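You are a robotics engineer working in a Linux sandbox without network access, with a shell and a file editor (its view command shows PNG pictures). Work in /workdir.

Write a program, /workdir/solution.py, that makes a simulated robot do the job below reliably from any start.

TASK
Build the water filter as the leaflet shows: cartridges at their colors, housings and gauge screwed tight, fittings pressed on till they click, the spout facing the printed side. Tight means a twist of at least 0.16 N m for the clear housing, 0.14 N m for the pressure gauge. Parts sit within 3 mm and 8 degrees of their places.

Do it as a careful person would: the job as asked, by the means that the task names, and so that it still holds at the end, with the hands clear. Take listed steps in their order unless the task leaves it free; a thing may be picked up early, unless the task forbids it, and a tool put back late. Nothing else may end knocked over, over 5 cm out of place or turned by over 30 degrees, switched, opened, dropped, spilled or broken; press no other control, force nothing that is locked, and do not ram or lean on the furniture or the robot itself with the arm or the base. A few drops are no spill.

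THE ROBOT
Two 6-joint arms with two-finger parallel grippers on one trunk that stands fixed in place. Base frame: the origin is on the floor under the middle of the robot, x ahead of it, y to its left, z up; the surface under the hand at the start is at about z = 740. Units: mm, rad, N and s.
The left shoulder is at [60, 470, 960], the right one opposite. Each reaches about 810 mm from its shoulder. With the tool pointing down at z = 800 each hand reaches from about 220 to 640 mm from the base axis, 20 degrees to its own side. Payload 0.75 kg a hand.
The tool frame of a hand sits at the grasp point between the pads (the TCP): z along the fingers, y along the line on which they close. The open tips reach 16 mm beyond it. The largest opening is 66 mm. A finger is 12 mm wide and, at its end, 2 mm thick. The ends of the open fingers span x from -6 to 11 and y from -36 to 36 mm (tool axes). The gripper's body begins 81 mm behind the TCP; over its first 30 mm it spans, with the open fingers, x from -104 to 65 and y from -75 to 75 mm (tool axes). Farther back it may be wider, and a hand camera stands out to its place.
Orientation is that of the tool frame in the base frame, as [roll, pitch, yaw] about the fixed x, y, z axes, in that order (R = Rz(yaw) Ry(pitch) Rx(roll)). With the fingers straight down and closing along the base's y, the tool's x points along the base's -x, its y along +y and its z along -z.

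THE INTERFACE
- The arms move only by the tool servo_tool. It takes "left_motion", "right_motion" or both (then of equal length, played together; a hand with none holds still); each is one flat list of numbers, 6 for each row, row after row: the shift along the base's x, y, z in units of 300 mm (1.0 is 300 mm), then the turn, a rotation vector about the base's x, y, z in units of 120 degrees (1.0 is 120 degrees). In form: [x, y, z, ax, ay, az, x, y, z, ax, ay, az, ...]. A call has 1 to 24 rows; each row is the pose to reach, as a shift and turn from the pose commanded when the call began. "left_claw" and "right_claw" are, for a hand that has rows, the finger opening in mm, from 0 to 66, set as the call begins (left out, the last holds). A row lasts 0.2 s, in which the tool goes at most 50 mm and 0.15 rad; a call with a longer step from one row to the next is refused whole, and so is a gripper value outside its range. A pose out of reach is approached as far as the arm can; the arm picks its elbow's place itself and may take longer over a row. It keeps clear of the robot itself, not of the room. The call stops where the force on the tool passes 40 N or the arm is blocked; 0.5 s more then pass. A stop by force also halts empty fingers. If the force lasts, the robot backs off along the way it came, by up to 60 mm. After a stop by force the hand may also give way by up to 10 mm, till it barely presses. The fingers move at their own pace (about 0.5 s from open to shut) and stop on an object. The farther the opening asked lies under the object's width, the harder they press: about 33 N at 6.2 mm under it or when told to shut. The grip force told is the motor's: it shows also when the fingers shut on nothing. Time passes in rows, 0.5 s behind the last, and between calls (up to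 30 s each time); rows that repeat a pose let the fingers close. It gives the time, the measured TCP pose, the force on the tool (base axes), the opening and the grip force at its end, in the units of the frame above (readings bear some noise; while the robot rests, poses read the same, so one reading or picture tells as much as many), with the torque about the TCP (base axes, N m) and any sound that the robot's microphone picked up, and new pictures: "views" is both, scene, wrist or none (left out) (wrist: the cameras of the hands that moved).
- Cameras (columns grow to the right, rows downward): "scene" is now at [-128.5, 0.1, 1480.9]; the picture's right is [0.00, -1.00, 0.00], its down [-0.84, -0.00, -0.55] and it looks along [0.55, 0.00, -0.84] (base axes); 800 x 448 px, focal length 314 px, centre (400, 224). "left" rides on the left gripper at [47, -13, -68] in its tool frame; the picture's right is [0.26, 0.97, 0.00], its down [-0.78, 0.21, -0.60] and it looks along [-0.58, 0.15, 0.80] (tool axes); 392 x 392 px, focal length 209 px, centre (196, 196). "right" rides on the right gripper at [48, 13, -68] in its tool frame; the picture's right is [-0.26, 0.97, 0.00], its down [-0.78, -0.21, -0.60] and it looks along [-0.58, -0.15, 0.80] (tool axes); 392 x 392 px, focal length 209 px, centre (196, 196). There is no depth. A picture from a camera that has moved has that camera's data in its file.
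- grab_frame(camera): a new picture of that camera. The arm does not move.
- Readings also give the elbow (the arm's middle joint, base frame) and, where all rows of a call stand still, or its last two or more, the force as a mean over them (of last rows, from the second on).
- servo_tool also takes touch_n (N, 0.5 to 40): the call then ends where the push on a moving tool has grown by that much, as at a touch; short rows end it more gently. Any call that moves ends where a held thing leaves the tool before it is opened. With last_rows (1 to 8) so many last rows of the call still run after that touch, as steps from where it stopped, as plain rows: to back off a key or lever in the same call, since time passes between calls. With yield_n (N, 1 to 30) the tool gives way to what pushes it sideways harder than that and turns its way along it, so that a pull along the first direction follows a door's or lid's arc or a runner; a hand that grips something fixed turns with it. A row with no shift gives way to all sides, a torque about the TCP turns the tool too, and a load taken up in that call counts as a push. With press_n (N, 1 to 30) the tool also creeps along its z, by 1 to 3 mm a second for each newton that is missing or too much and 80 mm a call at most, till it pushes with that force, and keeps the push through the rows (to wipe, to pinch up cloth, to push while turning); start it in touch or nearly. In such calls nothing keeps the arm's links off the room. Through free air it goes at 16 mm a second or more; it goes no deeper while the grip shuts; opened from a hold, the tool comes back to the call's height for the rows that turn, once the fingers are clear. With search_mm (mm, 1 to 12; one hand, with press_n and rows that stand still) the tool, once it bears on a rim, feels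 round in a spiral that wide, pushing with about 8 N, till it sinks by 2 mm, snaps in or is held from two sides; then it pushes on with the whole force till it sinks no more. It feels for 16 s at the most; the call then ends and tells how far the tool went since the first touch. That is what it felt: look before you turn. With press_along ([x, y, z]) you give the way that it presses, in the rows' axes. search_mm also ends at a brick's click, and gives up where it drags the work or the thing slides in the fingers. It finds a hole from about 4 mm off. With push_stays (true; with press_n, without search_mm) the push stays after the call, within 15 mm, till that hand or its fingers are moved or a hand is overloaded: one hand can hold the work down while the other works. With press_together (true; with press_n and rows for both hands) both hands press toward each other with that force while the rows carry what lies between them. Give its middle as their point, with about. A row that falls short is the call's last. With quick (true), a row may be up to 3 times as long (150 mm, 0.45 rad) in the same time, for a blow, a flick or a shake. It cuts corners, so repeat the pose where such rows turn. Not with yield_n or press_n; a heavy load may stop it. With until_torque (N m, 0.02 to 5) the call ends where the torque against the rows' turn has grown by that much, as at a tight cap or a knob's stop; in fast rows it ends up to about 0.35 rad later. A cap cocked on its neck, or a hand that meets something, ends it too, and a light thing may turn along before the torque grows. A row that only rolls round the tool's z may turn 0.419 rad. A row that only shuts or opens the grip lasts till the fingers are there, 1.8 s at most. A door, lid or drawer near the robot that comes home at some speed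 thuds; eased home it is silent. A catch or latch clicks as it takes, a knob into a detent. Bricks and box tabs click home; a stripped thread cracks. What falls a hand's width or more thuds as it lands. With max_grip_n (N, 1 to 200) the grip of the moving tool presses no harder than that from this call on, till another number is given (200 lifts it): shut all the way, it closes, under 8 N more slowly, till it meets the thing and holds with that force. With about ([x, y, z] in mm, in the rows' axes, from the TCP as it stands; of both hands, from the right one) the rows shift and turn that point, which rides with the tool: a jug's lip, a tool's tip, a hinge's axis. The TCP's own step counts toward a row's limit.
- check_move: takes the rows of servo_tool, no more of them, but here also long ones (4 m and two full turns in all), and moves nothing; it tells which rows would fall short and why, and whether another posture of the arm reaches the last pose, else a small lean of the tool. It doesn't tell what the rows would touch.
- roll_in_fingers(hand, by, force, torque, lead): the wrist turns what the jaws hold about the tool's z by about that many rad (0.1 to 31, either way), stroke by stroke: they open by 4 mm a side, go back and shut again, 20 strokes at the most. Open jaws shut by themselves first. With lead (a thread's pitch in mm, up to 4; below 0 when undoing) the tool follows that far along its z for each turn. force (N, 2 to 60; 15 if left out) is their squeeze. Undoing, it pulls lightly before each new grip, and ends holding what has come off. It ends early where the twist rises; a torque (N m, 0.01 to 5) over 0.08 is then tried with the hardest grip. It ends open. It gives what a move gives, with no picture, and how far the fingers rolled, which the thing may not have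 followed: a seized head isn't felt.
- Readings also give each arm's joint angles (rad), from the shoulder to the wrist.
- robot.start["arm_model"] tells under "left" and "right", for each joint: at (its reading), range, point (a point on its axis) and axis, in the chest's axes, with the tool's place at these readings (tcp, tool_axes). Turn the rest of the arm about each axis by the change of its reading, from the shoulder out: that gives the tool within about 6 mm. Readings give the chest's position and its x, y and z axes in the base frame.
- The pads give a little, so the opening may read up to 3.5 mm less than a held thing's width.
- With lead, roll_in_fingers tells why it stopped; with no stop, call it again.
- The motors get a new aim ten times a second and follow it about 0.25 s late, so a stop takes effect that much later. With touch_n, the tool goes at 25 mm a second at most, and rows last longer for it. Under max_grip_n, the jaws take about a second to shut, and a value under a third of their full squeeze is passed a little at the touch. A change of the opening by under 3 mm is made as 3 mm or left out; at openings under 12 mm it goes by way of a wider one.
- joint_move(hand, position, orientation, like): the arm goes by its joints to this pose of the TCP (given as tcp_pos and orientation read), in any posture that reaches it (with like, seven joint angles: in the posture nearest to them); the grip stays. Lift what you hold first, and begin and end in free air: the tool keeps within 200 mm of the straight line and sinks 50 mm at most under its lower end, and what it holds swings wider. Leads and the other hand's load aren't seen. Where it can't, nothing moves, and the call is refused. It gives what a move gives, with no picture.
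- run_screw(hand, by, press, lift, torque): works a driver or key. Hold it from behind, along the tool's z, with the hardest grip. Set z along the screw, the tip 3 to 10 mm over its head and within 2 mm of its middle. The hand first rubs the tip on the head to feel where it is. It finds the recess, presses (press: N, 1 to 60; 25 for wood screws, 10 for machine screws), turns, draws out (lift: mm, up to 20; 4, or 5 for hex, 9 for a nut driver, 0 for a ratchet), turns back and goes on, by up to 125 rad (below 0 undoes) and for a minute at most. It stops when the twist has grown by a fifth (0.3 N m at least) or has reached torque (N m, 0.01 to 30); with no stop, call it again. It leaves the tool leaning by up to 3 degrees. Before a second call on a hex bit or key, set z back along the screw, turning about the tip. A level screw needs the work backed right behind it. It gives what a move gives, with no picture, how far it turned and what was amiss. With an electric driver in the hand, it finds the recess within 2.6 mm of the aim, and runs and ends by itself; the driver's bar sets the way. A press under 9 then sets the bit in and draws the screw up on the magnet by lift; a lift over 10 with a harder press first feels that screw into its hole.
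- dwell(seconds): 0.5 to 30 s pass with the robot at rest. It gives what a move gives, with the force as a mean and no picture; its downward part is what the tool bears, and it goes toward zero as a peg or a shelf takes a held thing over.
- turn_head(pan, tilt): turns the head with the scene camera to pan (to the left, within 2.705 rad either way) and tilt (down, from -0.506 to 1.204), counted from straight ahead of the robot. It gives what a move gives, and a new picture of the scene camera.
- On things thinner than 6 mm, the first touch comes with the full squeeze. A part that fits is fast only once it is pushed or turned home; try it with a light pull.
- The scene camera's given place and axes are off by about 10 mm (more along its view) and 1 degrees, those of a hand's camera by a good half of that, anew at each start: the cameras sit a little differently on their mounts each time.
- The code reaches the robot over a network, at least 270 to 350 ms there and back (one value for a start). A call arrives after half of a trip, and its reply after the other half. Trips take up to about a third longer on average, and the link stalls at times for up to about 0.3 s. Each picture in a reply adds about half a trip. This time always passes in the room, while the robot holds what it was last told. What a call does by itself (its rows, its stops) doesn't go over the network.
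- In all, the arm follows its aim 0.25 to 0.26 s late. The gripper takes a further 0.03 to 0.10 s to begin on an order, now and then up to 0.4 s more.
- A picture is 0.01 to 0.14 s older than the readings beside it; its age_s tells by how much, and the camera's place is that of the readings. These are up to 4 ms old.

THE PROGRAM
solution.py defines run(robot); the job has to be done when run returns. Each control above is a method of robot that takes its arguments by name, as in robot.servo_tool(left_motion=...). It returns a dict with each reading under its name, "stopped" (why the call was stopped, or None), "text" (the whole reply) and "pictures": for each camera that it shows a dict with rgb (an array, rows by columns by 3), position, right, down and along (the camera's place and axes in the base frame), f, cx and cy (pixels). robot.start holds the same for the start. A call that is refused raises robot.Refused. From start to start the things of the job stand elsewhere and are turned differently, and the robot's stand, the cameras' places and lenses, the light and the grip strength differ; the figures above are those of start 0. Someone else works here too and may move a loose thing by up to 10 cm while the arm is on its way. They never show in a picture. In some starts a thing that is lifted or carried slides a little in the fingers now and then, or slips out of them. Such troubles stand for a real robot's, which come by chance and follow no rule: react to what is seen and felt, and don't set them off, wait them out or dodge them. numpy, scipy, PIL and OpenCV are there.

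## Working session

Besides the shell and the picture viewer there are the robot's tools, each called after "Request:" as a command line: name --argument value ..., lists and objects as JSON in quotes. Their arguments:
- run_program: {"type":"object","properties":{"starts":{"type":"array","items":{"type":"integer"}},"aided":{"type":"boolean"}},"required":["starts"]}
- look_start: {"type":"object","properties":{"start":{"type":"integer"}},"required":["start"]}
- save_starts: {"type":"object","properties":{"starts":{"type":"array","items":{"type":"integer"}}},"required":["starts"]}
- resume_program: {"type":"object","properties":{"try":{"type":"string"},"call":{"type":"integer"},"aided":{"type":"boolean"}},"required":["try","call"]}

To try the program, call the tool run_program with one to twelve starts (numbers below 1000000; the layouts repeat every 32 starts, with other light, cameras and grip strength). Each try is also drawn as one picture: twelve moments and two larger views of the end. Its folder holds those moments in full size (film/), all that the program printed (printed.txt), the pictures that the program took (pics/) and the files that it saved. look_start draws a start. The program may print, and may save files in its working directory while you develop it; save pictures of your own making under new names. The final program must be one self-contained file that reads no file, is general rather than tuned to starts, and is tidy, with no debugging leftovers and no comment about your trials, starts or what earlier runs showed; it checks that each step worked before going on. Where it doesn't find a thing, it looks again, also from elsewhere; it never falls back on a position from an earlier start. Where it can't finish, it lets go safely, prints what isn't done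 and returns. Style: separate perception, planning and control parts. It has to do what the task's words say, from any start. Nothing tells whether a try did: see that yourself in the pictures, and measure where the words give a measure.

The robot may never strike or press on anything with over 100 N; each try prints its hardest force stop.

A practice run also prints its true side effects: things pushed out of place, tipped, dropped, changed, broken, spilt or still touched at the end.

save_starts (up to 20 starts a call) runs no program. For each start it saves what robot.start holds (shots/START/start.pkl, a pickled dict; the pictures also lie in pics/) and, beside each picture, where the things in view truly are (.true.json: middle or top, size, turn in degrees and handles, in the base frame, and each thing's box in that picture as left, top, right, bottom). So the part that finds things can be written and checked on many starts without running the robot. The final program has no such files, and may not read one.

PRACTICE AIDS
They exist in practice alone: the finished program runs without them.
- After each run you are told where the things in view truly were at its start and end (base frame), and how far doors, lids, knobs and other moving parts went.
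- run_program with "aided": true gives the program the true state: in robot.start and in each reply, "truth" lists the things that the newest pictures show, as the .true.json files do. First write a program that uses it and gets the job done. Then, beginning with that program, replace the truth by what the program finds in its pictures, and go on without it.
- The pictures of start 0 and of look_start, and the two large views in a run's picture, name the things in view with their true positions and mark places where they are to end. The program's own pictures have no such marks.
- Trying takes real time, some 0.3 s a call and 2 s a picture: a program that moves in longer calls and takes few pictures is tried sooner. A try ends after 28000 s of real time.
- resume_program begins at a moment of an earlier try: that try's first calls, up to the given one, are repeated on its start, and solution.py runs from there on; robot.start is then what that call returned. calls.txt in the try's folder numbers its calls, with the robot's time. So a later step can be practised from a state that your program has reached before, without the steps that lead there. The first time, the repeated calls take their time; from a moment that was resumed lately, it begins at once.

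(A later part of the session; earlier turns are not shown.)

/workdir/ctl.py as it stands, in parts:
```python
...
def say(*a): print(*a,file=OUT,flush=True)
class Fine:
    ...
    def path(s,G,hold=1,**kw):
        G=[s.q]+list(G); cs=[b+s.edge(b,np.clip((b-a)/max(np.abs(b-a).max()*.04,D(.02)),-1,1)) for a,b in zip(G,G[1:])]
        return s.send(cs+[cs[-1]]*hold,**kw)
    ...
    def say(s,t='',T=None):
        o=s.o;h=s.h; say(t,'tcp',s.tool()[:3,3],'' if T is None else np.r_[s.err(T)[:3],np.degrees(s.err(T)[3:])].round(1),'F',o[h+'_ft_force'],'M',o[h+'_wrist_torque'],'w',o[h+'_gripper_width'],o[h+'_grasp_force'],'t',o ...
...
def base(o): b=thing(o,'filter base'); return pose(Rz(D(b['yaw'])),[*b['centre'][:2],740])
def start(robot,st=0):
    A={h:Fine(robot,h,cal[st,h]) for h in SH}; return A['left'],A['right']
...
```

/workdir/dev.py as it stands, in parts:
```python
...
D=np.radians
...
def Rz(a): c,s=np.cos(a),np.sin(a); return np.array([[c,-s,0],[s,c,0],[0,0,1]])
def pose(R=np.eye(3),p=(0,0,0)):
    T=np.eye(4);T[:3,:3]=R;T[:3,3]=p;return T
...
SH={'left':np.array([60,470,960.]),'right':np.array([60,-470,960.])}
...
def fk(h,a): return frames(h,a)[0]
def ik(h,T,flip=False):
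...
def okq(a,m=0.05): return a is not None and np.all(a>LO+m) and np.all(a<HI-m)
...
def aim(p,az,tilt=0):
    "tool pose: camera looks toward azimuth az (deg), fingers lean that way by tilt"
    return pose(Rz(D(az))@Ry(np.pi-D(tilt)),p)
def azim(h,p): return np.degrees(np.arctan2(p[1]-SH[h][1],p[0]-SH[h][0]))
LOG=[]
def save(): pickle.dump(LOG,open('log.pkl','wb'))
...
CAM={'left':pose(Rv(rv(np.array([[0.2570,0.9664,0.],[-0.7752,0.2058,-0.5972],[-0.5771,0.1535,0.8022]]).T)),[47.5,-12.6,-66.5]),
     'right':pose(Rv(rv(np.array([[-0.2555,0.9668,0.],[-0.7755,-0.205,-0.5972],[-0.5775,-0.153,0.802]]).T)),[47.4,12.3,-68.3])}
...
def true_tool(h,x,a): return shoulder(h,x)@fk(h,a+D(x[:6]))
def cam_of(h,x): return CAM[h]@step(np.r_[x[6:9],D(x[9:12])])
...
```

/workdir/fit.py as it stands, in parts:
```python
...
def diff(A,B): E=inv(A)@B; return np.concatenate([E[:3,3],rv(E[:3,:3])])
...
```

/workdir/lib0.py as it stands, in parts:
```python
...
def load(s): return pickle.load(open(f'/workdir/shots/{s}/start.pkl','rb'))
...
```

View /workdir/start0/pics/000_scene.png

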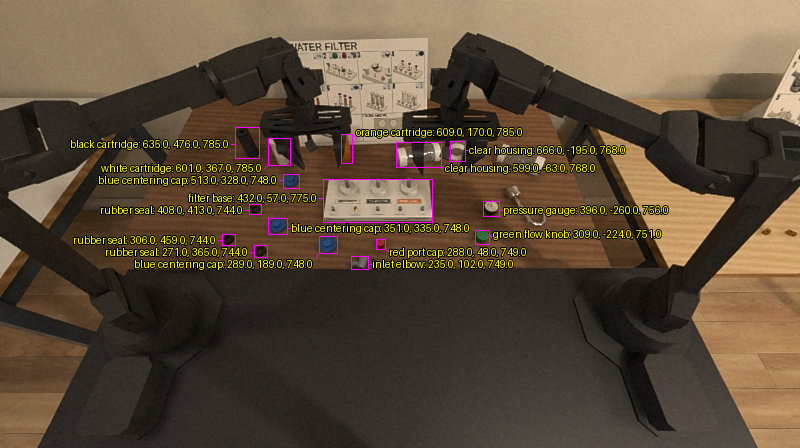

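```bash
cd /workdir && cat fit.py && cat ba2.py && cat parts_ba.py | head -80 && cat fing.py | head -50 && cat mont.py lib0.py
```

```text
import numpy as np, cv2
from scipy.spatial import ConvexHull
from dev import pose,inv,Rv,rv,Rx,Ry,Rz,D
COL=dict(white=(200,196,184),grey=(105,108,110),black=(30,30,30),orange=(205,100,35),brass=(170,125,30),wood=(115,78,52),
         blue=(30,75,150),red=(160,30,28),green=(30,115,55),finger=(28,27,26),dark=(45,40,35))
class Solid:
    def __init__(s,V,col,edge=True):
        s.V=np.asarray(V,float); s.col=col; s.edge=edge
        s.eq=np.unique(ConvexHull(s.V,qhull_options='QJ').equations.round(4),axis=0) if False else np.unique(ConvexHull(s.V).equations.round(5),axis=0)
def cyl(x,y,z0,z1,r,col,r1=None,n=36,edge=True):
    a=np.arange(n)*2*np.pi/n; k=2/(1+np.cos(np.pi/n)); r1=r if r1 is None else r1
    return Solid([(x+k*q*np.cos(t),y+k*q*np.sin(t),z) for z,q in((z0,r),(z1,r1)) for t in a],col,edge)
def box(x0,x1,y0,y1,z0,z1,col,edge=True): return Solid([(x,y,z) for x in(x0,x1) for y in(y0,y1) for z in(z0,z1)],col,edge)
def project(pic,X): return X[...,:2]/X[...,2:]*pic['f']+[pic['cx']-.5,pic['cy']-.5]
def rays(pic,uv): return np.concatenate([(uv-[pic['cx']-.5,pic['cy']-.5])/pic['f'],np.ones(uv.shape[:-1]+(1,))],-1)
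def xf(T,P): return P@T[:3,:3].T+T[:3,3]
def first_hit(scene,d):
    "scene: list of (solid, T cam<-obj)"
    best=np.full(len(d),np.inf); who=np.full(len(d),-1)
    for k,(s,T) in enumerate(scene):
        X=xf(T,s.V)
        if X[:,2].max()<1: continue
        idx=np.arange(len(d))
        if X[:,2].min()>1:
            u=X[:,:2]/X[:,2:]; idx=np.nonzero(((d[:,:2]>=u.min(0))&(d[:,:2]<=u.max(0))).all(1))[0]
            if not len(idx): continue
        n=s.eq[:,:3]@T[:3,:3].T; c=s.eq[:,3]-n@T[:3,3]
        den=d[idx]@n.T; den[np.abs(den)<1e-12]=1e-12; t=-c/den
        t0=np.where(den<0,t,0).max(1); t1=np.where(den>0,t,np.inf).min(1)
        ok=(t0<t1)&(t0<best[idx]); best[idx[ok]]=t0[ok]; who[idx[ok]]=k
    return who,best
def outline(pic,solids,T,others=(),gap=3.,back='wood'):
    scene=[(s,T) for s in solids]+list(others); out=[]
    for k,s in enumerate(solids):
        if not s.edge: continue
        X=xf(T,s.V)
        if X[:,2].max()<10: continue
        idx=np.arange(len(X)); W=np.eye(len(X))
        if X[:,2].min()<10:
            f,b=idx[X[:,2]>=10],idx[X[:,2]<10]; i,j=np.repeat(f,len(b)),np.tile(b,len(f)); t=((X[i,2]-10)/(X[i,2]-X[j,2]))[:,None]
            W=np.vstack([W[f],W[i]*(1-t)+W[j]*t]); X=W@X
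        uv=project(pic,X); h=cv2.convexHull(uv.astype(np.float32),returnPoints=False)[:,0]
        if len(h)<3: continue
        h2=np.roll(h,-1); e=uv[h2]-uv[h]; L=np.linalg.norm(e,axis=1); cum=np.concatenate([[0],np.cumsum(L)])
        at=np.arange(gap/2,cum[-1],gap); i=np.searchsorted(cum,at,'right')-1; t=(at-cum[i])/L[i]
        p=uv[h[i]]+e[i]*t[:,None]; n=np.stack([e[i,1],-e[i,0]],1)/L[i,None]
        t=(t/X[h2[i],2]/((1-t)/X[h[i],2]+t/X[h2[i],2]))[:,None]
        w=W[h[i]]*(1-t)+W[h2[i]]*t
        ok=((p>3)&(p<np.array(pic['rgb'].shape[1::-1])-4)).all(1)
        out.append((np.full(ok.sum(),k),w[ok]@s.V,p[ok],n[ok],list(w[ok])))
    if not out: return None
    k,P,p,n=[np.concatenate([o[i] for o in out]) for i in range(4)]; w=sum([o[4] for o in out],[])
    wi=first_hit(scene,rays(pic,p-n*.7))[0]; wo=first_hit(scene,rays(pic,p+n*.7))[0]
    wf=np.concatenate([first_hit(scene,rays(pic,p+n*3))[0][None],first_hit(scene,rays(pic,p-n*2))[0][None]])
    names=np.array([s.col for s,_ in scene]+[back]); cols=np.array([COL.get(c,(0,0,0)) for c in names],float)
    con=tone(cols[wo])-tone(cols[wi]); nc=np.linalg.norm(con,axis=1)
    ok=(wi==k)&(nc>.15)&(names[wo]!='mask')&(names[wf[0]]==names[wo])&(names[wf[1]]!='mask')
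    return dict(k=k[ok],P=P[ok],uv=p[ok],n=n[ok],con=con[ok]/nc[ok,None],size=nc[ok],w=[x for x,o in zip(w,ok) if o],bg=names[wo][ok])
def smooth(pic):
    if 'sm' not in pic: pic['sm']=cv2.GaussianBlur(pic['rgb'].astype(np.float32),(0,0),.6)
    return pic['sm']
def tone(rgb):
    v=np.log(np.asarray(rgb,np.float32)+12); return v-.6*v.mean(-1,keepdims=True)
def measure(pic,o,L):
    s=np.arange(-L-2,L+2.01,.5); t=np.stack([-o['n'][:,1],o['n'][:,0]],1); im=smooth(pic); v=0
    for a in(-1,0,1):
        g=(o['uv'][:,None]+o['n'][:,None]*s[None,:,None]+a*t[:,None]).astype(np.float32)
        v=v+cv2.remap(im,g[...,0],g[...,1],cv2.INTER_LINEAR,borderMode=cv2.BORDER_REPLICATE)/3
    u=tone(v); G=u[:,4:]-u[:,:-4]; s=s[2:-2]
    g=np.einsum('nsc,nc->ns',G,o['con']); q=(g-.5*np.sqrt(np.maximum((G**2).sum(2)-g**2,0)))/o['size'][:,None]
    peak=(g[:,1:-1]>=g[:,2:])&(g[:,1:-1]>g[:,:-2])
    sc=np.where(peak,np.clip(q[:,1:-1],0,.5)*np.exp(-.5*(s[1:-1]/(.8*L))**2),0)
    j=sc.argmax(1)+1; i=np.arange(len(j))
    c=v[i,j+5]-v[i,j-1]; k=j[:,None]+np.arange(-1,6); prof=np.einsum('nsc,nc->ns',v[i[:,None],k],c)
    w=np.maximum(np.diff(prof,axis=1),0)**2+1e-6; d=s[j]+(w*np.arange(-1.25,1.3,.5)).sum(1)/w.sum(1)
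    return d,np.clip((q[i,j]*(sc[i,j-1]>0)-.06)/.2,0,1)
def jac(pic,T,o):
    X=xf(T,o['P']); n=o['n']; gX=pic['f']/X[:,2:]*np.concatenate([n,-(n*X[:,:2]).sum(1,keepdims=True)/X[:,2:]],1)
    g=gX@T[:3,:3]; return np.concatenate([g,np.cross(o['P'],g)],1)
def step(x): return pose(Rv(x[3:]),x[:3])
def diff(A,B): E=inv(A)@B; return np.concatenate([E[:3,3],rv(E[:3,:3])])
def fit(pic,solids,T0,sig,others=(),Ls=(16,10,6,4,3,2.5),T=None,back='wood'):
    T=T0 if T is None else T; Pi=np.diag(1/np.asarray(sig,float)**2) if np.ndim(sig)==1 else sig
    for L in Ls:
        o=outline(pic,solids,T,others,back=back)
        if o is None or len(o['k'])<8: return None
        d,w0=measure(pic,o,L); J=jac(pic,T,o); x=np.zeros(6); e0=diff(T0,T)
        for c in np.geomspace(L,max(L/5,.6),6):
            r=d-J@x; w=w0/(1+(r/c)**2)**2/max(c,1)**2
            H=J.T@(J*w[:,None])+Pi; x=np.linalg.solve(H,J.T@(w*d)-Pi@e0)
        T=T@step(x)
    r=d-J@x; good=(np.abs(r)<1)&(w0>.2)
    return dict(T=T,H=H,score=good.mean(),n=int(good.sum()),rms=np.sqrt((r[good]**2).mean()) if good.any() else 9,o=o,d=d,good=good)
def shift_search(pic,solids,T,R=45,others=(),back='wood'):
    o=outline(pic,solids,T,others,back=back); im=tone(cv2.GaussianBlur(smooth(pic),(0,0),2.))
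    gx=cv2.Sobel(im,cv2.CV_32F,1,0)/8; gy=cv2.Sobel(im,cv2.CV_32F,0,1)/8; best=(-1,None)
    X=xf(T,o['P']); wk=1/np.sqrt(np.bincount(o['k'])[o['k']])
    for a in np.arange(-R,R+1,3)/pic['f']:
        Rs=np.array([Rx(a)@Ry(b) for b in np.arange(-R,R+1,3)/pic['f']]); uv=project(pic,X@Rs.transpose(0,2,1)).astype(np.float32)
        G=cv2.remap(gx,uv[...,0],uv[...,1],1)*o['n'][:,:1]+cv2.remap(gy,uv[...,0],uv[...,1],1)*o['n'][:,1:]
        sc=(np.clip((G*o['con']).sum(2)/o['size'],-.02,.08)*wk).sum(1); i=sc.argmax()
        if sc[i]>best[0]: best=(sc[i],Rs[i])
    return pose(best[1])@T
def draw(pic,fits,z=2,rot=True):
    im=cv2.resize(pic['rgb'][:,:,::-1],None,fx=z,fy=z,interpolation=cv2.INTER_CUBIC)
    for f in fits:
        if f is None: continue
        for p,g in zip(f['o']['uv'],f['good']): cv2.circle(im,tuple(int(round(v)) for v in (p+.5)*z-.5),1,(0,255,0) if g else (0,0,255),-1)
    return im[::-1,::-1].copy() if rot else im
def sheet(ims,cols,out='/workdir/v/a.png'):
    ims=list(ims)
    while len(ims)%cols: ims.append(np.zeros_like(ims[0]))
    cv2.imwrite(out,np.vstack([np.hstack(ims[i:i+cols]) for i in range(0,len(ims),cols)]))
from dev import *
from fit import *
import sys
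def lathe(x,y,prof,col,n=36,edge=True):
    a=np.arange(n)*2*np.pi/n; k=2/(1+np.cos(np.pi/n))
    return Solid([(x+k*q*np.cos(t),y+k*q*np.sin(t),z) for z,q in prof for t in a],col,edge)
def base_model(p):
    S=[Solid([(sx*(150-c),sy*(p['W']-c),z) for sx in(-1,1) for sy in(-1,1) for z,c in((0,p['c0']),(1.5,0),(p['H']-1.5,0),(p['H'],p['c']))],'white')]
    for i in(-1,0,1):
        S+=[cyl(i*p['px'],p['py'],p['H'],p['bz'],p['br'],'white'),lathe(i*p['px'],p['py'],[(p['bz'],p['pr']),(p['pz']-2,p['pr']),(p['pz'],p['pr']-p['pc'])],'grey')]
    for i in range(5):
        z,r=(p['qz'],p['qr']) if i!=1 else (p['gz'],p['gr'])
        S.append(lathe(p['q%d'%i],p['qy'],[(p['H'],r),(z-1.5,r),(z,r-p['qc'])],'grey' if i!=1 else 'brass'))
    for i,c in((0,'black'),(1,'orange')): S.append(box(i*p['lx']-p['lw']+p['l0'],i*p['lx']+p['lw']+p['l0'],p['ly']-p['lh'],p['ly']+p['lh'],p['H'],p['H']+p['lz'],c))
    return S
def adjust(views,model,p,its,Ls,intr=True,sig=[30,30,30,.15,.15,.15],psig=5.,back='wood'):
    keys=list(p); cams=sorted({(v['run'],v['h']) for v in views})
    for it in range(its):
        S=model(p); dS=[model({**p,k:p[k]+.01}) for k in keys]
        dV=[np.stack([(d[j].V-S[j].V)/.01 for d in dS],-1) for j in range(len(S))]
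        N=len(keys)+4*len(cams); A=np.zeros((N,N)); b=np.zeros(N); sc=[]
        for v in views:
            pic=v['pic']; sg=v.get('sig',sig); f=fit(pic,S,v.get('T0',v['T']),sg,v['oth'],Ls=Ls,T=v['T'],back=back)
            if f is None: continue
            v['T']=T=f['T']; v['f']=f; sc.append((f['score'],f['rms']))
            o=outline(pic,S,T,v['oth'],back=back); d,w0=measure(pic,o,Ls[-1]); J=jac(pic,T,o)
            Jp=np.zeros((len(d),N))
            Jp[:,:len(keys)]=np.array([g@np.einsum('v,vck->ck',w,dV[k]) for g,w,k in zip(J[:,:3],o['w'],o['k'])])
            if intr:
                c=len(keys)+4*cams.index((v['run'],v['h'])); u=rays(pic,o['uv'])[:,:2]; un=(u*o['n']).sum(1)
                Jp[:,c]=un; Jp[:,c+1:c+3]=o['n']; Jp[:,c+3]=un*(u**2).sum(1)
            w=w0/(1+(d/(Ls[-1]/2.5))**2)**2
            Pi=np.diag(1/np.array(sg,float)**2); Hv=J.T@(J*w[:,None])+Pi; C=Jp.T@(J*w[:,None])
            A+=Jp.T@(Jp*w[:,None])-C@np.linalg.solve(Hv,C.T); b+=Jp.T@(w*d)-C@np.linalg.solve(Hv,J.T@(w*d)-Pi@diff(v.get('T0',T),T))
        x=np.linalg.solve(A+np.eye(N)/psig**2,b)
        for k,dx in zip(keys,x): p[k]=round(float(p[k]+dx),2)
        print(np.mean(sc,0),p)
        if intr: print(x[len(keys):].reshape(-1,4))
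    return p
if __name__=='__main__':
    views=pickle.load(open('views.pkl','rb'))
    p=dict(W=68,H=22,c=1,c0=1,px=88,py=32,bz=37,br=23,pz=66,pr=6,pc=1,qc=1,q0=-124,q1=-62,q2=0,q3=62,q4=124,qy=-41,qz=34,gz=34,qr=5,gr=5,lx=88,lw=35,ly=-13,lh=9,l0=0,lz=.1)
    p=adjust(views[::3],base_model,p,4,(8,6),False)
    p=adjust(views[::2],base_model,p,3,(4,3),False)
    p=adjust(views,base_model,p,1,(5,3,2),True)
    sheet([draw(v['pic'],[v['f']],2) for v in views[0:100:50]],2)
    pickle.dump(views,open('views.pkl','wb')); pickle.dump(p,open('basep.pkl','wb'))
from dev import *
from fit import *
from ba2 import adjust,lathe
from fing import finger_model,cut
import io,contextlib
COL['steel']=(170,160,140)
cal=pickle.load(open('cal.pkl','rb'))
FP={'zt': 16.39, 'xa0': 8.54, 'xb0': -1.31, 'ia0': 0.05, 'ib0': -0.01, 'oa0': 1.79, 'ob0': 2.0, 'xa1': 13.0, 'xb1': -9.33, 'ia1': 2.0, 'ib1': 2.22, 'oa1': 11.0, 'ob1': 11.0, 'xa2': 18.66, 'xb2': -18.28, 'ia2': 4.0, 'ib2': 4.6, 'oa2': 21.99, 'ob2': 19.0}
def fmask(w):
    S=finger_model(FP,w)+cut(w)
    for s in S: s.col='mask'
    return S
def moved(S,T): return [Solid(xf(T,s.V),s.col,s.edge) for s in S]
def at(p): return pose(Rz(D(p.get('yaw',0)/2))@Ry(D(p.get('pit',0)/2))@Rx(D(p.get('rol',0)/2)),[p['x'],p['y'],p.get('z',0)])
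LY=pose(Ry(np.pi/2))
def rod(a,b,r,col):
    a=np.array(a,float);b=np.array(b,float);L=np.linalg.norm(b-a);z=(b-a)/L;x=np.cross([0,1,0],z)
    return moved([cyl(0,0,0,L,r,col,n=16)],pose(np.c_[x,[0,1,0],z],a))[0]
def spout(p):
    t=np.linspace(0,np.pi,9); P=[(0,0,p['h'])]+[(p['R']-p['R']*np.cos(a),0,p['L']+p['R']*np.sin(a)) for a in t]+[(2*p['R'],0,p['L']-p['e'])]
    return moved([lathe(0,0,[(0,p['r']),(p['h']-1.5,p['r']),(p['h'],p['r']-1.5)],'steel')]+[rod(a,b,p['t'],'steel') for a,b in zip(P,P[1:])],at(p)@LY@pose(Rz(np.pi/2)))
M=dict(
seal=(lambda p:moved([lathe(0,0,[(0,p['r']-.7),(1,p['r']),(p['h']-1,p['r']),(p['h'],p['r']-.7)],'black')],at(p)),dict(x=408,y=413,r=14.7,h=9)),
cap=(lambda p:moved([lathe(0,0,[(0,p['r']),(p['h']-1,p['r']),(p['h'],p['r']-1)],'blue'),cyl(0,0,p['h'],17,11,'blue')],at(p)),dict(x=351,y=335,r=23.5,h=9)),
white=(lambda p:moved([lathe(0,0,[(0,p['r']),(p['h']-1,p['r']),(p['h'],p['r']-1)],'white'),cyl(0,0,p['h'],p['h']+.05,p['hr'],'dark')],at(p)),dict(x=601,y=367,r=19.5,h=90,hr=6.5)),
red=(lambda p:moved([lathe(0,0,[(0,p['r']),(p['h']-1.5,p['r']),(p['h'],p['r']-1.5)],'red')],at(p)),dict(x=288,y=48,r=10,h=19)),
green=(lambda p:moved([lathe(0,0,[(0,p['r']),(p['h']-1.5,p['r']),(p['h'],p['r']-1.5)],'green')],at(p)),dict(x=309,y=-224,r=16,h=22)),
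gauge=(lambda p:moved([lathe(0,0,[(p['h0'],p['r']),(p['h']-1,p['r']),(p['h'],p['r']-1)],'black'),cyl(0,0,p['h'],p['h']+.05,p['hr'],'white')],at(p)),dict(x=396,y=-260,r=20,h0=16,h=32,hr=18)),
elbow=(lambda p:moved([lathe(0,0,[(0,p['r']-.7),(1,p['r']),(p['h']-1,p['r']),(p['h'],p['r']-.7)],'grey'),rod((0,0,p['bz']),(p['bl'],0,p['bz']),p['br'],'grey'),rod((p['bl'],0,p['bz']),(p['tl'],0,p['bz']),p['tr'],'blue')],at(p)@LY@pose(Rz(-np.pi/2),[0,0,-15])),dict(x=235,y=94,z=10.5,yaw=2*164,pit=0,rol=0,r=10.5,h=30,bz=21,bl=23,br=7,tl=27.5,tr=5.5)),
housing=(lambda p:moved([cyl(0,0,0,p['a'],p['r'],'white'),lathe(0,0,[(p['b'],p['r2']),(p['h']-1.5,p['r2']),(p['h'],p['r2']-1.5)],'white')],at(p)@LY@pose(p=[0,0,-65])),dict(x=574,y=-377,z=28.5,yaw=2*-120,pit=0,r=28.5,r2=28.5,a=18,b=108,h=131)),
spout=(spout,dict(x=473,y=-331,z=16,yaw=2*-160,pit=10,rol=0,r=16,h=28,R=24,L=112,e=12,t=4.5)),
)
if __name__=='__main__':
    import sys
    L=pickle.load(open('runs/006_start0/log.pkl','rb')); ims=[]
    for n in sys.argv[1:]:
        model,p=M[n]; V=[]
        for l in L:
            if l['tag']==n:
                h=l['h']; C=cam_of(h,cal[0,h]); T=inv(seen_tool(h,cal[0,h],l['o'])@C)@pose(p=[p['x'],p['y'],740])
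                V.append(dict(run='r',h=h,pic=l['o']['pictures'][h],T=T,T0=T,oth=[(s,inv(C)) for s in fmask(66)]))
        c=(p['x'],p['y']); p={**p,'x':0,'y':0}
        if n in('spout','housing','elbow'):
            for v in []:
                o=outline(v['pic'],model(p),v['T'],v['oth']); ims.append(draw(v['pic'],[dict(o=o,good=np.ones(len(o['k']),bool))],1))
        with contextlib.redirect_stdout(io.StringIO()):
            for Ls,its,sg in((14,6,.01),(8,4,.01),(4,3,.2),(2.5,3,.3)): p=adjust(V,model,p,its,(Ls,),False,[sg,sg,sg,1e-4,1e-4,1e-4],psig=1.)
        print(n,c,p,[round(float(v['f']['score']),2) for v in V])
        if n in('spout','housing','elbow'): ims+=[draw(v['pic'],[v['f']],1) for v in V[:2]+V[-2:]]
    if ims: sheet([i[100:] for i in ims],4)
from dev import *
from fit import *
cal=pickle.load(open('cal.pkl','rb'))
def finger_model(p,w):
    lv=[(p['zt'],'0'),(-8,'1'),(-32,'2')]
    return [Solid([(p[a+k],s*(w/2+p[b+k]),z) for z,k in lv for a,b in(('xa','ia'),('xb','ib'),('xa','oa'),('xb','ob'))],'finger') for s in(-1,1)]
def cut(w): return [Solid([(x,s*(w/2+y),z) for x,y,z in[(-20,1,-24),(22,1,-24),(-20,22,-24),(22,22,-24),(-32,1,-45),(34,1,-42),(-32,32,-45),(34,32,-42),(-30,1,-62),(32,1,-62),(-30,34,-62),(32,34,-62)]],'mask') for s in(-1,1)]
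p=dict(zt=16,xa0=8.5,xb0=-1.5,ia0=0,ib0=0,oa0=2,ob0=2,xa1=13,xb1=-9,ia1=2,ib1=2,oa1=11,ob1=11,xa2=19,xb2=-20,ia2=4,ib2=4,oa2=19,ob2=19)
if __name__=='__main__':
    V=[]
    for l in pickle.load(open('runs/006_start0/log.pkl','rb')):
        if l['tag']=='fing' and l['o'][l['h']+'_gripper_width']>25: V+=[((0,l['h']),l['o']['pictures'][l['h']],l['o'][l['h']+'_gripper_width'])]*2
    for v in pickle.load(open('views.pkl','rb'))[::9]: V.append(((int(v['run'][9:]),v['h']),v['pic'],v['l']['o'][v['h']+'_gripper_width']))
    cams=list(cal); T0={c:inv(cam_of(c[1],cal[c])) for c in cams}; T=dict(T0); keys=list(p); p0=dict(p); N=len(keys)+24
    for L in(14,10,8,6,4,3,3,2,2):
        A=np.zeros((N,N));b=np.zeros(N);F=[]
        for c,pic,w in V:
            S=finger_model(p,w); dS=[finger_model({**p,k:p[k]+.01},w) for k in keys]
            dV=[np.stack([(d[j].V-S[j].V)/.01 for d in dS],-1) for j in range(2)]
            o=outline(pic,S,T[c],[(s,T[c]) for s in cut(w)]); d,w0=measure(pic,o,L); J=jac(pic,T[c],o); Jp=np.zeros((len(d),N))
            Jp[:,:len(keys)]=np.array([g@np.einsum('v,vck->ck',ww,dV[k]) for g,ww,k in zip(J[:,:3],o['w'],o['k'])])
            i=len(keys)+6*cams.index(c); Jp[:,i:i+6]=J; ww=w0/(1+(d/(L/2.5))**2)**2
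            A+=Jp.T@(Jp*ww[:,None]); b+=Jp.T@(ww*d); F.append(dict(o=o,good=(abs(d)<1)&(w0>.2),d=d))
        pr=np.r_[np.ones(len(keys))*.5,np.tile(1/np.array([.1,.1,.1,.0004,.0004,.02])**2,4)]
        e=np.r_[[p[k]-p0[k] for k in keys],np.concatenate([diff(T0[c],T[c]) for c in cams])]
        x=np.linalg.solve(A+np.diag(pr),b-pr*e)
        for k,dx in zip(keys,x): p[k]=round(float(p[k]+dx),2)
        for i,c in enumerate(cams): T[c]=T[c]@step(x[len(keys)+6*i:][:6])
    print(p,[round(f['good'].mean(),2) for f in F])
    for c in cams: e=diff(T0[c],T[c]); print(c,e[:3],np.degrees(e[3:]))
    sheet([draw(V[i][1],[F[i]],2)[:560] for i in(0,6,12,-1)],2)
    for c in cams:
        dl=diff(T0[c],T[c])[5]; x=cal[c].copy(); x[5]+=np.degrees(dl); e=diff(CAM[c[1]],pose(Rz(-dl))@cam_of(c[1],x)); x[6:12]=np.r_[e[:3],np.degrees(e[3:])]; cal[c]=x
    pickle.dump(cal,open('cal2.pkl','wb'))
import sys
from PIL import Image, ImageDraw
def mont(files,out,scale=2,cols=2,rot=True,crop=None):
    ims=[]
    for f in files:
        im=Image.open(f).convert('RGB')
        if rot and 'scene' not in f and im.size==(392,392): im=im.rotate(180)
        if crop: im=im.crop(crop)
        im=im.resize((int(im.width*scale),int(im.height*scale)),Image.LANCZOS)
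        ImageDraw.Draw(im).text((4,4),'/'.join(f.split('/')[-3:]).replace('pics/',''),fill=(255,255,0))
        ims.append(im)
    w=max(i.width for i in ims);h=max(i.height for i in ims)
    rows=(len(ims)+cols-1)//cols
    M=Image.new('RGB',(w*min(cols,len(ims)),h*rows))
    for k,i in enumerate(ims): M.paste(i,((k%cols)*w,(k//cols)*h))
    M.save(out)
if __name__=='__main__':
    mont(sys.argv[3:],'/workdir/v/a.png',float(sys.argv[1]),int(sys.argv[2]))
import numpy as np, cv2, json, pickle
def load(s): return pickle.load(open(f'/workdir/shots/{s}/start.pkl','rb'))
def truth(s):
    d={}
    for c in ['scene','left','right']:
        for t in json.load(open(f'/workdir/shots/{s}/pics/000_{c}.true.json'))['things']:
            d[(t['name'],tuple(t['centre']))]=t
    return list(d.values())
def proj(p,P):
    d=np.asarray(P,float)-np.asarray(p['position'])
    z=d@np.asarray(p['along'])
    return np.stack([p['cx']+p['f']*(d@np.asarray(p['right']))/z,p['cy']+p['f']*(d@np.asarray(p['down']))/z],-1)
def loadpic(f):
    f=f.replace('.png','')
    p=json.load(open(f+'.json')); p['rgb']=cv2.imread(f+'.png')[:,:,::-1].copy(); return p
```

```bash
cd /workdir && cat kin2.py; python3 -c "
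import pickle,numpy as np
np.set_printoptions(precision=2,suppress=True,linewidth=160)
c=pickle.load(open('cal.pkl','rb'))
for k,v in c.items(): print(k,v)
s=pickle.load(open('shots/3/start.pkl','rb'))
print([k for k in s])
print({k:v for k,v in s['pictures']['scene'].items() if k!='rgb'})
"; ls runs; ls shots/3/pics; cat shots/3/pics/000_scene.true.json | head -c 1200
```

```text
from kin import *
def true_tool(h,x,a): return pose(p=SH[h])@step(np.r_[x[12:15],D(x[15:17]),0])@pose(p=-SH[h])@fk(h,a+D(x[:6]))
CAM={'left':pose(Rv(rv(np.array([[0.2570,0.9664,0.],[-0.7752,0.2058,-0.5972],[-0.5771,0.1535,0.8022]]).T)),[47.5,-12.6,-66.5]),
     'right':pose(Rv(rv(np.array([[-0.2555,0.9668,0.],[-0.7755,-0.205,-0.5972],[-0.5775,-0.153,0.802]]).T)),[47.4,12.3,-68.3])}
def cam_of(h,x): return CAM[h]@step(np.r_[x[6:9],D(x[9:12])])
if __name__=='__main__':
  cal={}
  for run in('005_start0','005_start7'):
    for h in SH:
        V=[v for v in views if v['run']==run and v['h']==h]
        A=np.array([ik(h,tool(v['l']['o'],h)) for v in V]); W=[v['B']@pose(p=[0,0,2.9])@inv(v['T']) for v in V]
        def res(x,reg=True):
            r=np.array([diff(w,true_tool(h,x,a)@cam_of(h,x))*[1,1,1,170,170,170] for a,w in zip(A,W)])
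            return np.r_[r.ravel(),x*0.05] if reg else r
        s=least_squares(res,np.zeros(17),loss='cauchy'); cal[int(run[9:]),h]=s.x; print(run,h,s.x,np.median(abs(res(s.x,0)),0),np.abs(res(s.x,0)).max())
        Cs=np.array([diff(CAM[h],inv(tool(v['l']['o'],h))@campose(v['pic'])) for v in V]); print('   reported mount',Cs.mean(0),Cs.std(0))
        E=np.array([ik(h,v['l']['cmd'])-a for v,a in zip(V,A)]); tau=[]
        for v,a in zip(V,A):
            T,ax,pt=frames(h,a); o=v['l']['o']; F=np.array(o[h+'_mean force']); M=np.array(o[h+'_wrist_torque'])
            tau.append((np.cross((T[:3,3]-pt)/1000,F)*ax).sum(1)+ax@M)
        tau=np.array(tau); G=np.array([grav(h,a) for a in A])
        for j in range(6):
            X=np.c_[E[:,j],np.ones(len(E))]; c=np.linalg.lstsq(X,tau[:,j],rcond=None)[0]; print('     j',j,c,'res',round((X@c-tau[:,j]).std(),2),'tau sd',round(tau[:,j].std(),2))
  pickle.dump(cal,open('cal.pkl','wb'))
(0, 'left') [ 0.64  0.29 -0.44 -2.7  -1.75 -0.04 -0.77 -1.46 -3.77 -0.06  0.59 -0.33 -6.5   3.45  0.64 -0.18 -0.07]
(0, 'right') [ -0.61   0.36  -0.16   1.53  -2.47  -3.3    0.41  -2.61 -11.95  -0.36  -0.37   0.3  -10.65  -2.5    0.28   0.04  -0.4 ]
(7, 'left') [ 0.22 -0.03 -0.2  -0.88 -0.98  0.93 -7.33 -2.5   5.69  0.08 -0.34 -0.13 -4.23  1.2   0.69  0.07  0.02]
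(7, 'right') [ 0.36  0.12 -0.15 -1.23 -0.18  0.34  0.69  2.89  1.57 -0.54  0.46 -0.05 -2.23  1.05  0.34 -0.28 -0.2 ]
['stopped', 'text', 'clock', 'left_tcp_pos', 'left_orientation', 'left_ft_force', 'left_wrist_torque', 'left_gripper_width', 'left_grasp_force', 'left_joint angles', 'left_elbow', 'right_tcp_pos', 'right_orientation', 'right_ft_force', 'right_wrist_torque', 'right_gripper_width', 'right_grasp_force', 'right_joint angles', 'right_elbow', 'chest position', 'chest axes', 'head pan, tilt', 'pictures', 'arm_model']
{'position': array([-130.8,  -13.1, 1479.5]), 'right': array([-0.17, -0.99,  0.  ]), 'down': array([-0.83,  0.14, -0.53]), 'along': array([ 0.53, -0.09, -0.85]), 'f': 365.2, 'cx': 400.0, 'cy': 224.0, 'age_s': 0.037}
002_start1
004_start0
005_start0
005_start7
006_start0
007_start0
008_start0
009_start0
010_start1
010_start2
010_start3
011_start3
012_start3
013_start0
014_start0
015_start0
016_start0
017_start0
018_start0
019_start0
020_start0
021_start0
022_start0
000_left.json
000_left.png
000_left.true.json
000_right.json
000_right.png
000_right.true.json
000_scene.json
000_scene.png
000_scene.true.json
{"time_s": 0.0, "things": [{"name": "filter base", "centre": [429.0, -41.0, 775.0], "size": [300.0, 136.0, 70.0], "yaw": 175.0, "tilt": 0, "foot_top_z": [740.0, 810.0], "box": [336, 145, 398, 250]}, {"name": "rubber seal", "centre": [589.0, 182.0, 744.0], "size": [30.0, 29.0, 9.0], "yaw": -179.0, "tilt": 0, "foot_top_z": [740.0, 749.0]}, {"name": "white cartridge", "centre": [389.0, 231.0, 785.0], "size": [40.0, 40.0, 90.0], "yaw": -54.0, "tilt": 0, "foot_top_z": [740.0, 830.0], "box": [231, 196, 262, 233]}, {"name": "blue centering cap", "centre": [269.0, 103.0, 748.0], "size": [47.0, 47.0, 17.0], "yaw": 14.0, "tilt": 0, "foot_top_z": [740.0, 757.0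], "box": [299, 251, 321, 272]}, {"name": "rubber seal", "centre": [426.0, 349.0, 744.0], "size": [30.0, 29.0, 9.0], "yaw": -48.0, "tilt": 0, "foot_top_z": [740.0, 749.0], "box": [196, 212, 210, 225]}, {"name": "black cartridge", "centre": [266.0, 304.0, 785.0], "size": [40.0, 40.0, 90.0], "yaw": 88.0, "tilt": 0, "foot_top_z": [740.0, 830.0], "box": [188, 250, 227, 286]}, {"name": "blue centering cap", "centre": [523.0, 255.0, 748.0], "size": [47.0, 47.0, 17.0], "yaw": -27.0, "tilt": 0, "foot_top_z": [740.0, 757.0], "box": [235, 174, 255
```

```bash
cd /workdir && cat > solution.py <<'EOF'
import sys; sys.path.insert(0,'/workdir')
from ctl import *
def camjac(h,q):
    W=true_tool(h,np.zeros(17),q)@cam_of(h,np.zeros(17))
    return np.array([diff(W,true_tool(h,e*.01,q)@cam_of(h,e*.01))/.01 for e in np.eye(17)]).T
def safe(h,q):
    T=fk(h,q); P=np.array([[0,0,16],[0,78,-80],[0,-78,-80],[-114,0,-92],[60,0,-80],[-114,0,-150]])@T[:3,:3].T+T[:3,3]
    return P[:,2].min()>905 and P[:,0].max()<640 and P[:,0].min()>200
def run(robot):
    A={h:Fine(robot,h,np.zeros(17)) for h in SH}
    B=base(robot.start); truth=robot.start['truth']; rng=np.random.default_rng(0)
    park={h:ik(h,aim(SH[h]+Rz(D(50)*s)@[280,0,130],50*s)) for h,s in(('left',1),('right',-1))}
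    for h in SH: A[h].path([park[h]])
    o=robot.turn_head(pan=0.,tilt=.87); LOG.append(dict(h='scene',o=o,tag='scene'))
    if 'truth' in o: truth=o['truth']
    for h in SH:
        C=[]
        for i in range(1500):
            az=azim(h,B[:3,3])+rng.uniform(-170,170); lean=azim(h,B[:3,3])+rng.uniform(-60,60); tilt=rng.uniform(0,50)
            R=aim([0,0,0],lean,tilt)[:3,:3]@Rz(D(lean-az)); W=pose(R)@CAM[h]
            if W[2,2]>-.55: continue
            d=rng.uniform(260,420); p=B[:3,3]+[0,0,26]-(W[:3,2]*d+W[:3,1]*d*.18)-W[:3,3]
            q=ik(h,pose(R,p))
            if okq(q,.15) and q[2]>.55 and q[4]>.3 and abs(q[3])<1.6 and safe(h,q): C.append((q,camjac(h,q)/np.array([.5,.5,1,.003,.003,.003])[:,None]))
        H=np.diag(1/np.array([.5,.4,.4,2,2,2,2,2,2,.6,.6,.6,6,6,2,.3,.3])**2); V=[]
        for i in range(6):
            if not C: break
            k=max(range(len(C)),key=lambda k:np.linalg.slogdet(H+C[k][1].T@C[k][1])[1]); q,J=C.pop(k); H+=J.T@J; V.append(q)
        say(h,len(C))
        for q in sorted(V,key=lambda q:q[5]): A[h].path([q],hold=2,views='wrist',tag='base'); say(np.degrees(q))
        for t in sorted(truth,key=lambda t:-azim(h,t['centre'])*(1 if h=='right' else -1)):
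            c=np.array(t['centre'])
            if t['name']=='filter base' or (c[1]>0)!=(h=='left'): continue
            for tilt in(0,10,20,30,40,50):
                T=aim(c,azim(h,c),tilt); T=T@pose(p=[0,0,-(925-c[2])/np.cos(D(tilt))]); q=ik(h,T)
                if okq(q,.1) and q[2]>.5 and q[4]>.2 and fk(h,q)[0,3]<660: A[h].path([q],hold=2,views='wrist',tag=t['name']); break
        A[h].path([park[h]])
    save()
EOF
df -h /workdir | tail -1
```

```text
/dev/vda        252G  2.1G   80G   3% /
```

Request:
run_program --starts '[0,1]' --aided true

```text
start 0: the program ran to its end; ended at 120 s after 36 calls; force stops 0; side effects: none; picture: runs/023_start0/film.png
truly, at the start (base frame, mm): filter base middle [432.0, 57.0, 775.0], turned -90.0 degrees; rubber seal middle [306.0, 459.0, 744.0], turned -147.0 degrees; white cartridge middle [601.0, 367.0, 785.0], turned 104.0 degrees; blue centering cap middle [289.0, 189.0, 748.0], turned -48.0 degrees; rubber seal middle [408.0, 413.0, 744.0], turned 44.0 degrees; black cartridge middle [635.0, 476.0, 785.0], turned 85.0 degrees; blue centering cap middle [351.0, 335.0, 748.0], turned -115.0 degrees; rubber seal middle [271.0, 365.0, 744.0], turned 120.0 degrees; orange cartridge middle [609.0, 170.0, 785.0], turned -153.0 degrees; blue centering cap middle [513.0, 328.0, 748.0], turned 21.0 degrees; inlet elbow middle [235.0, 102.0, 749.0], turned -106.0 degrees; red port cap middle [288.0, 48.0, 749.0], turned -126.0 degrees; green flow knob middle [309.0, -224.0, 751.0], turned -172.0 degrees; pressure gauge middle [396.0, -260.0, 756.0], turned 146.0 degrees; clear housing middle [599.0, -63.0, 768.0], turned 103.0 degrees; clear housing middle [666.0, -195.0, 768.0], turned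 -10.0 degrees
truly, at the end (base frame, mm): filter base middle [432.0, 57.0, 775.0], turned -90.0 degrees; rubber seal middle [306.0, 459.0, 744.0], turned -147.0 degrees; white cartridge middle [601.0, 367.0, 785.0], turned 104.0 degrees; blue centering cap middle [289.0, 189.0, 748.0], turned -48.0 degrees; rubber seal middle [408.0, 413.0, 744.0], turned 44.0 degrees; black cartridge middle [635.0, 476.0, 785.0], turned 85.0 degrees; blue centering cap middle [351.0, 335.0, 748.0], turned -115.0 degrees; rubber seal middle [271.0, 365.0, 744.0], turned 120.0 degrees; orange cartridge middle [609.0, 170.0, 785.0], turned -153.0 degrees; blue centering cap middle [513.0, 328.0, 748.0], turned 21.0 degrees; inlet elbow middle [235.0, 102.0, 749.0], turned -106.0 degrees; red port cap middle [288.0, 48.0, 749.0], turned -126.0 degrees; green flow knob middle [309.0, -224.0, 751.0], turned -172.0 degrees; pressure gauge middle [396.0, -260.0, 756.0], turned 146.0 degrees; clear housing middle [599.0, -63.0, 768.0], turned 103.0 degrees; clear housing middle [666.0, -195.0, 768.0], turned -10.0 degrees

start 1: the program ran to its end; ended at 111 s after 36 calls; force stops 0; side effects: none; picture: runs/023_start1/film.png
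truly, at the start (base frame, mm): filter base middle [479.0, -22.0, 775.0], turned 90.0 degrees; rubber seal middle [359.0, 66.0, 744.0], turned -109.0 degrees; white cartridge middle [670.0, 235.0, 785.0], turned -91.0 degrees; blue centering cap middle [622.0, 14.0, 748.0], turned 171.0 degrees; rubber seal middle [412.0, 159.0, 744.0], turned -4.0 degrees; black cartridge middle [638.0, 517.0, 785.0], turned -148.0 degrees; blue centering cap middle [506.0, 291.0, 748.0], turned 7.0 degrees; rubber seal middle [359.0, 215.0, 744.0], turned 110.0 degrees; orange cartridge middle [526.0, 219.0, 785.0], turned 51.0 degrees; blue centering cap middle [630.0, 370.0, 748.0], turned 87.0 degrees; inlet elbow middle [341.0, -77.0, 749.0], turned 48.0 degrees; red port cap middle [455.0, -232.0, 749.0], turned -111.0 degrees; green flow knob middle [346.0, 2.0, 751.0], turned 5.0 degrees; pressure gauge middle [579.0, -228.0, 756.0], turned 129.0 degrees; clear housing middle [633.0, -126.0, 768.0], turned 176.0 degrees; clear housing middle [728.0, -257.0, 768.0], turned -133.0 degrees
truly, at the end (base frame, mm): filter base middle [479.0, -22.0, 775.0], turned 90.0 degrees; rubber seal middle [359.0, 66.0, 744.0], turned -109.0 degrees; white cartridge middle [670.0, 235.0, 785.0], turned -91.0 degrees; blue centering cap middle [622.0, 14.0, 748.0], turned 171.0 degrees; rubber seal middle [412.0, 159.0, 744.0], turned -4.0 degrees; black cartridge middle [638.0, 517.0, 785.0], turned -148.0 degrees; blue centering cap middle [506.0, 291.0, 748.0], turned 7.0 degrees; rubber seal middle [359.0, 215.0, 744.0], turned 110.0 degrees; orange cartridge middle [526.0, 219.0, 785.0], turned 51.0 degrees; blue centering cap middle [630.0, 370.0, 748.0], turned 87.0 degrees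; inlet elbow middle [341.0, -77.0, 749.0], turned 48.0 degrees; red port cap middle [455.0, -232.0, 749.0], turned -111.0 degrees; green flow knob middle [346.0, 2.0, 751.0], turned 5.0 degrees; pressure gauge middle [579.0, -228.0, 756.0], turned 129.0 degrees; clear housing middle [633.0, -126.0, 768.0], turned 176.0 degrees; clear housing middle [728.0, -257.0, 768.0], turned -133.0 degrees
```

```bash
cd /workdir && cat runs/023_start1/t.txt; ls runs/023_start1/pics | grep png | head -40 | tr '\n' ' '; python3 mont.py 0.8 5 $(ls runs/023_start1/pics/*left.png | sed -n 2,16p); python3 -c "
import pickle
L=pickle.load(open('runs/023_start1/log.pkl','rb'))
for l in L: print(l['tag'],[t['name'][:9] for t in l['o'].get('truth',[])].__len__(), set(t['name'] for t in l['o'].get('truth',[]))-{'filter base','rubber seal','blue centering cap','clear housing','white cartridge','black cartridge','orange cartridge','inlet elbow','red port cap','green flow knob','pressure gauge'})
"
```

```text
left 220
[ -76.76   54.87   36.09   32.86   62.64 -143.09]
[-39.29  18.68  89.59 -52.47  61.83 -32.74]
[-32.57  -2.24 123.61 -57.39  58.77  13.79]
[-49.75   8.61 120.36  65.67  30.79  23.21]
[-52.36  48.2   34.63  31.98  80.17 112.77]
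[-21.38  33.42  63.3   -9.95  64.45 125.34]
right 240
[  16.55   21.89   81.92   24.06   43.   -162.19]
[  46.41   51.78   35.22  -22.88   77.18 -124.04]
[ 66.56   1.13 125.24 -58.58  59.51  -8.1 ]
[ 38.37   5.05 110.28  51.63  55.02  15.91]
[37.24 27.6  76.85 48.52 64.99 53.42]
[ 74.98  49.14  39.64 -19.47  70.97 122.67]
000_left.png 000_right.png 000_scene.png 006_scene.png 009_left.png 010_left.png 012_left.png 013_left.png 015_left.png 016_left.png 018_left.png 019_left.png 021_left.png 022_left.png 023_left.png 025_left.png 026_left.png 027_left.png 029_left.png 030_left.png 035_right.png 036_right.png 038_right.png 039_right.png 041_right.png 042_right.png 044_right.png 045_right.png 047_right.png 048_right.png 049_right.png  16 set()
 16 set()
scene 16 set()
base 16 set()
base 16 set()
base 16 set()
base 16 set()
base 16 set()
base 16 set()
green flow knob 16 set()
rubber seal 16 set()
rubber seal 16 set()
rubber seal 16 set()
blue centering cap 16 set()
orange cartridge 16 set()
blue centering cap 16 set()
white cartridge 16 set()
blue centering cap 16 set()
black cartridge 16 set()
base 16 set()
base 16 set()
base 16 set()
base 16 set()
base 16 set()
base 16 set()
inlet elbow 16 set()
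red port cap 16 set()
clear housing 16 set()
pressure gauge 16 set()
clear housing 16 set()
```

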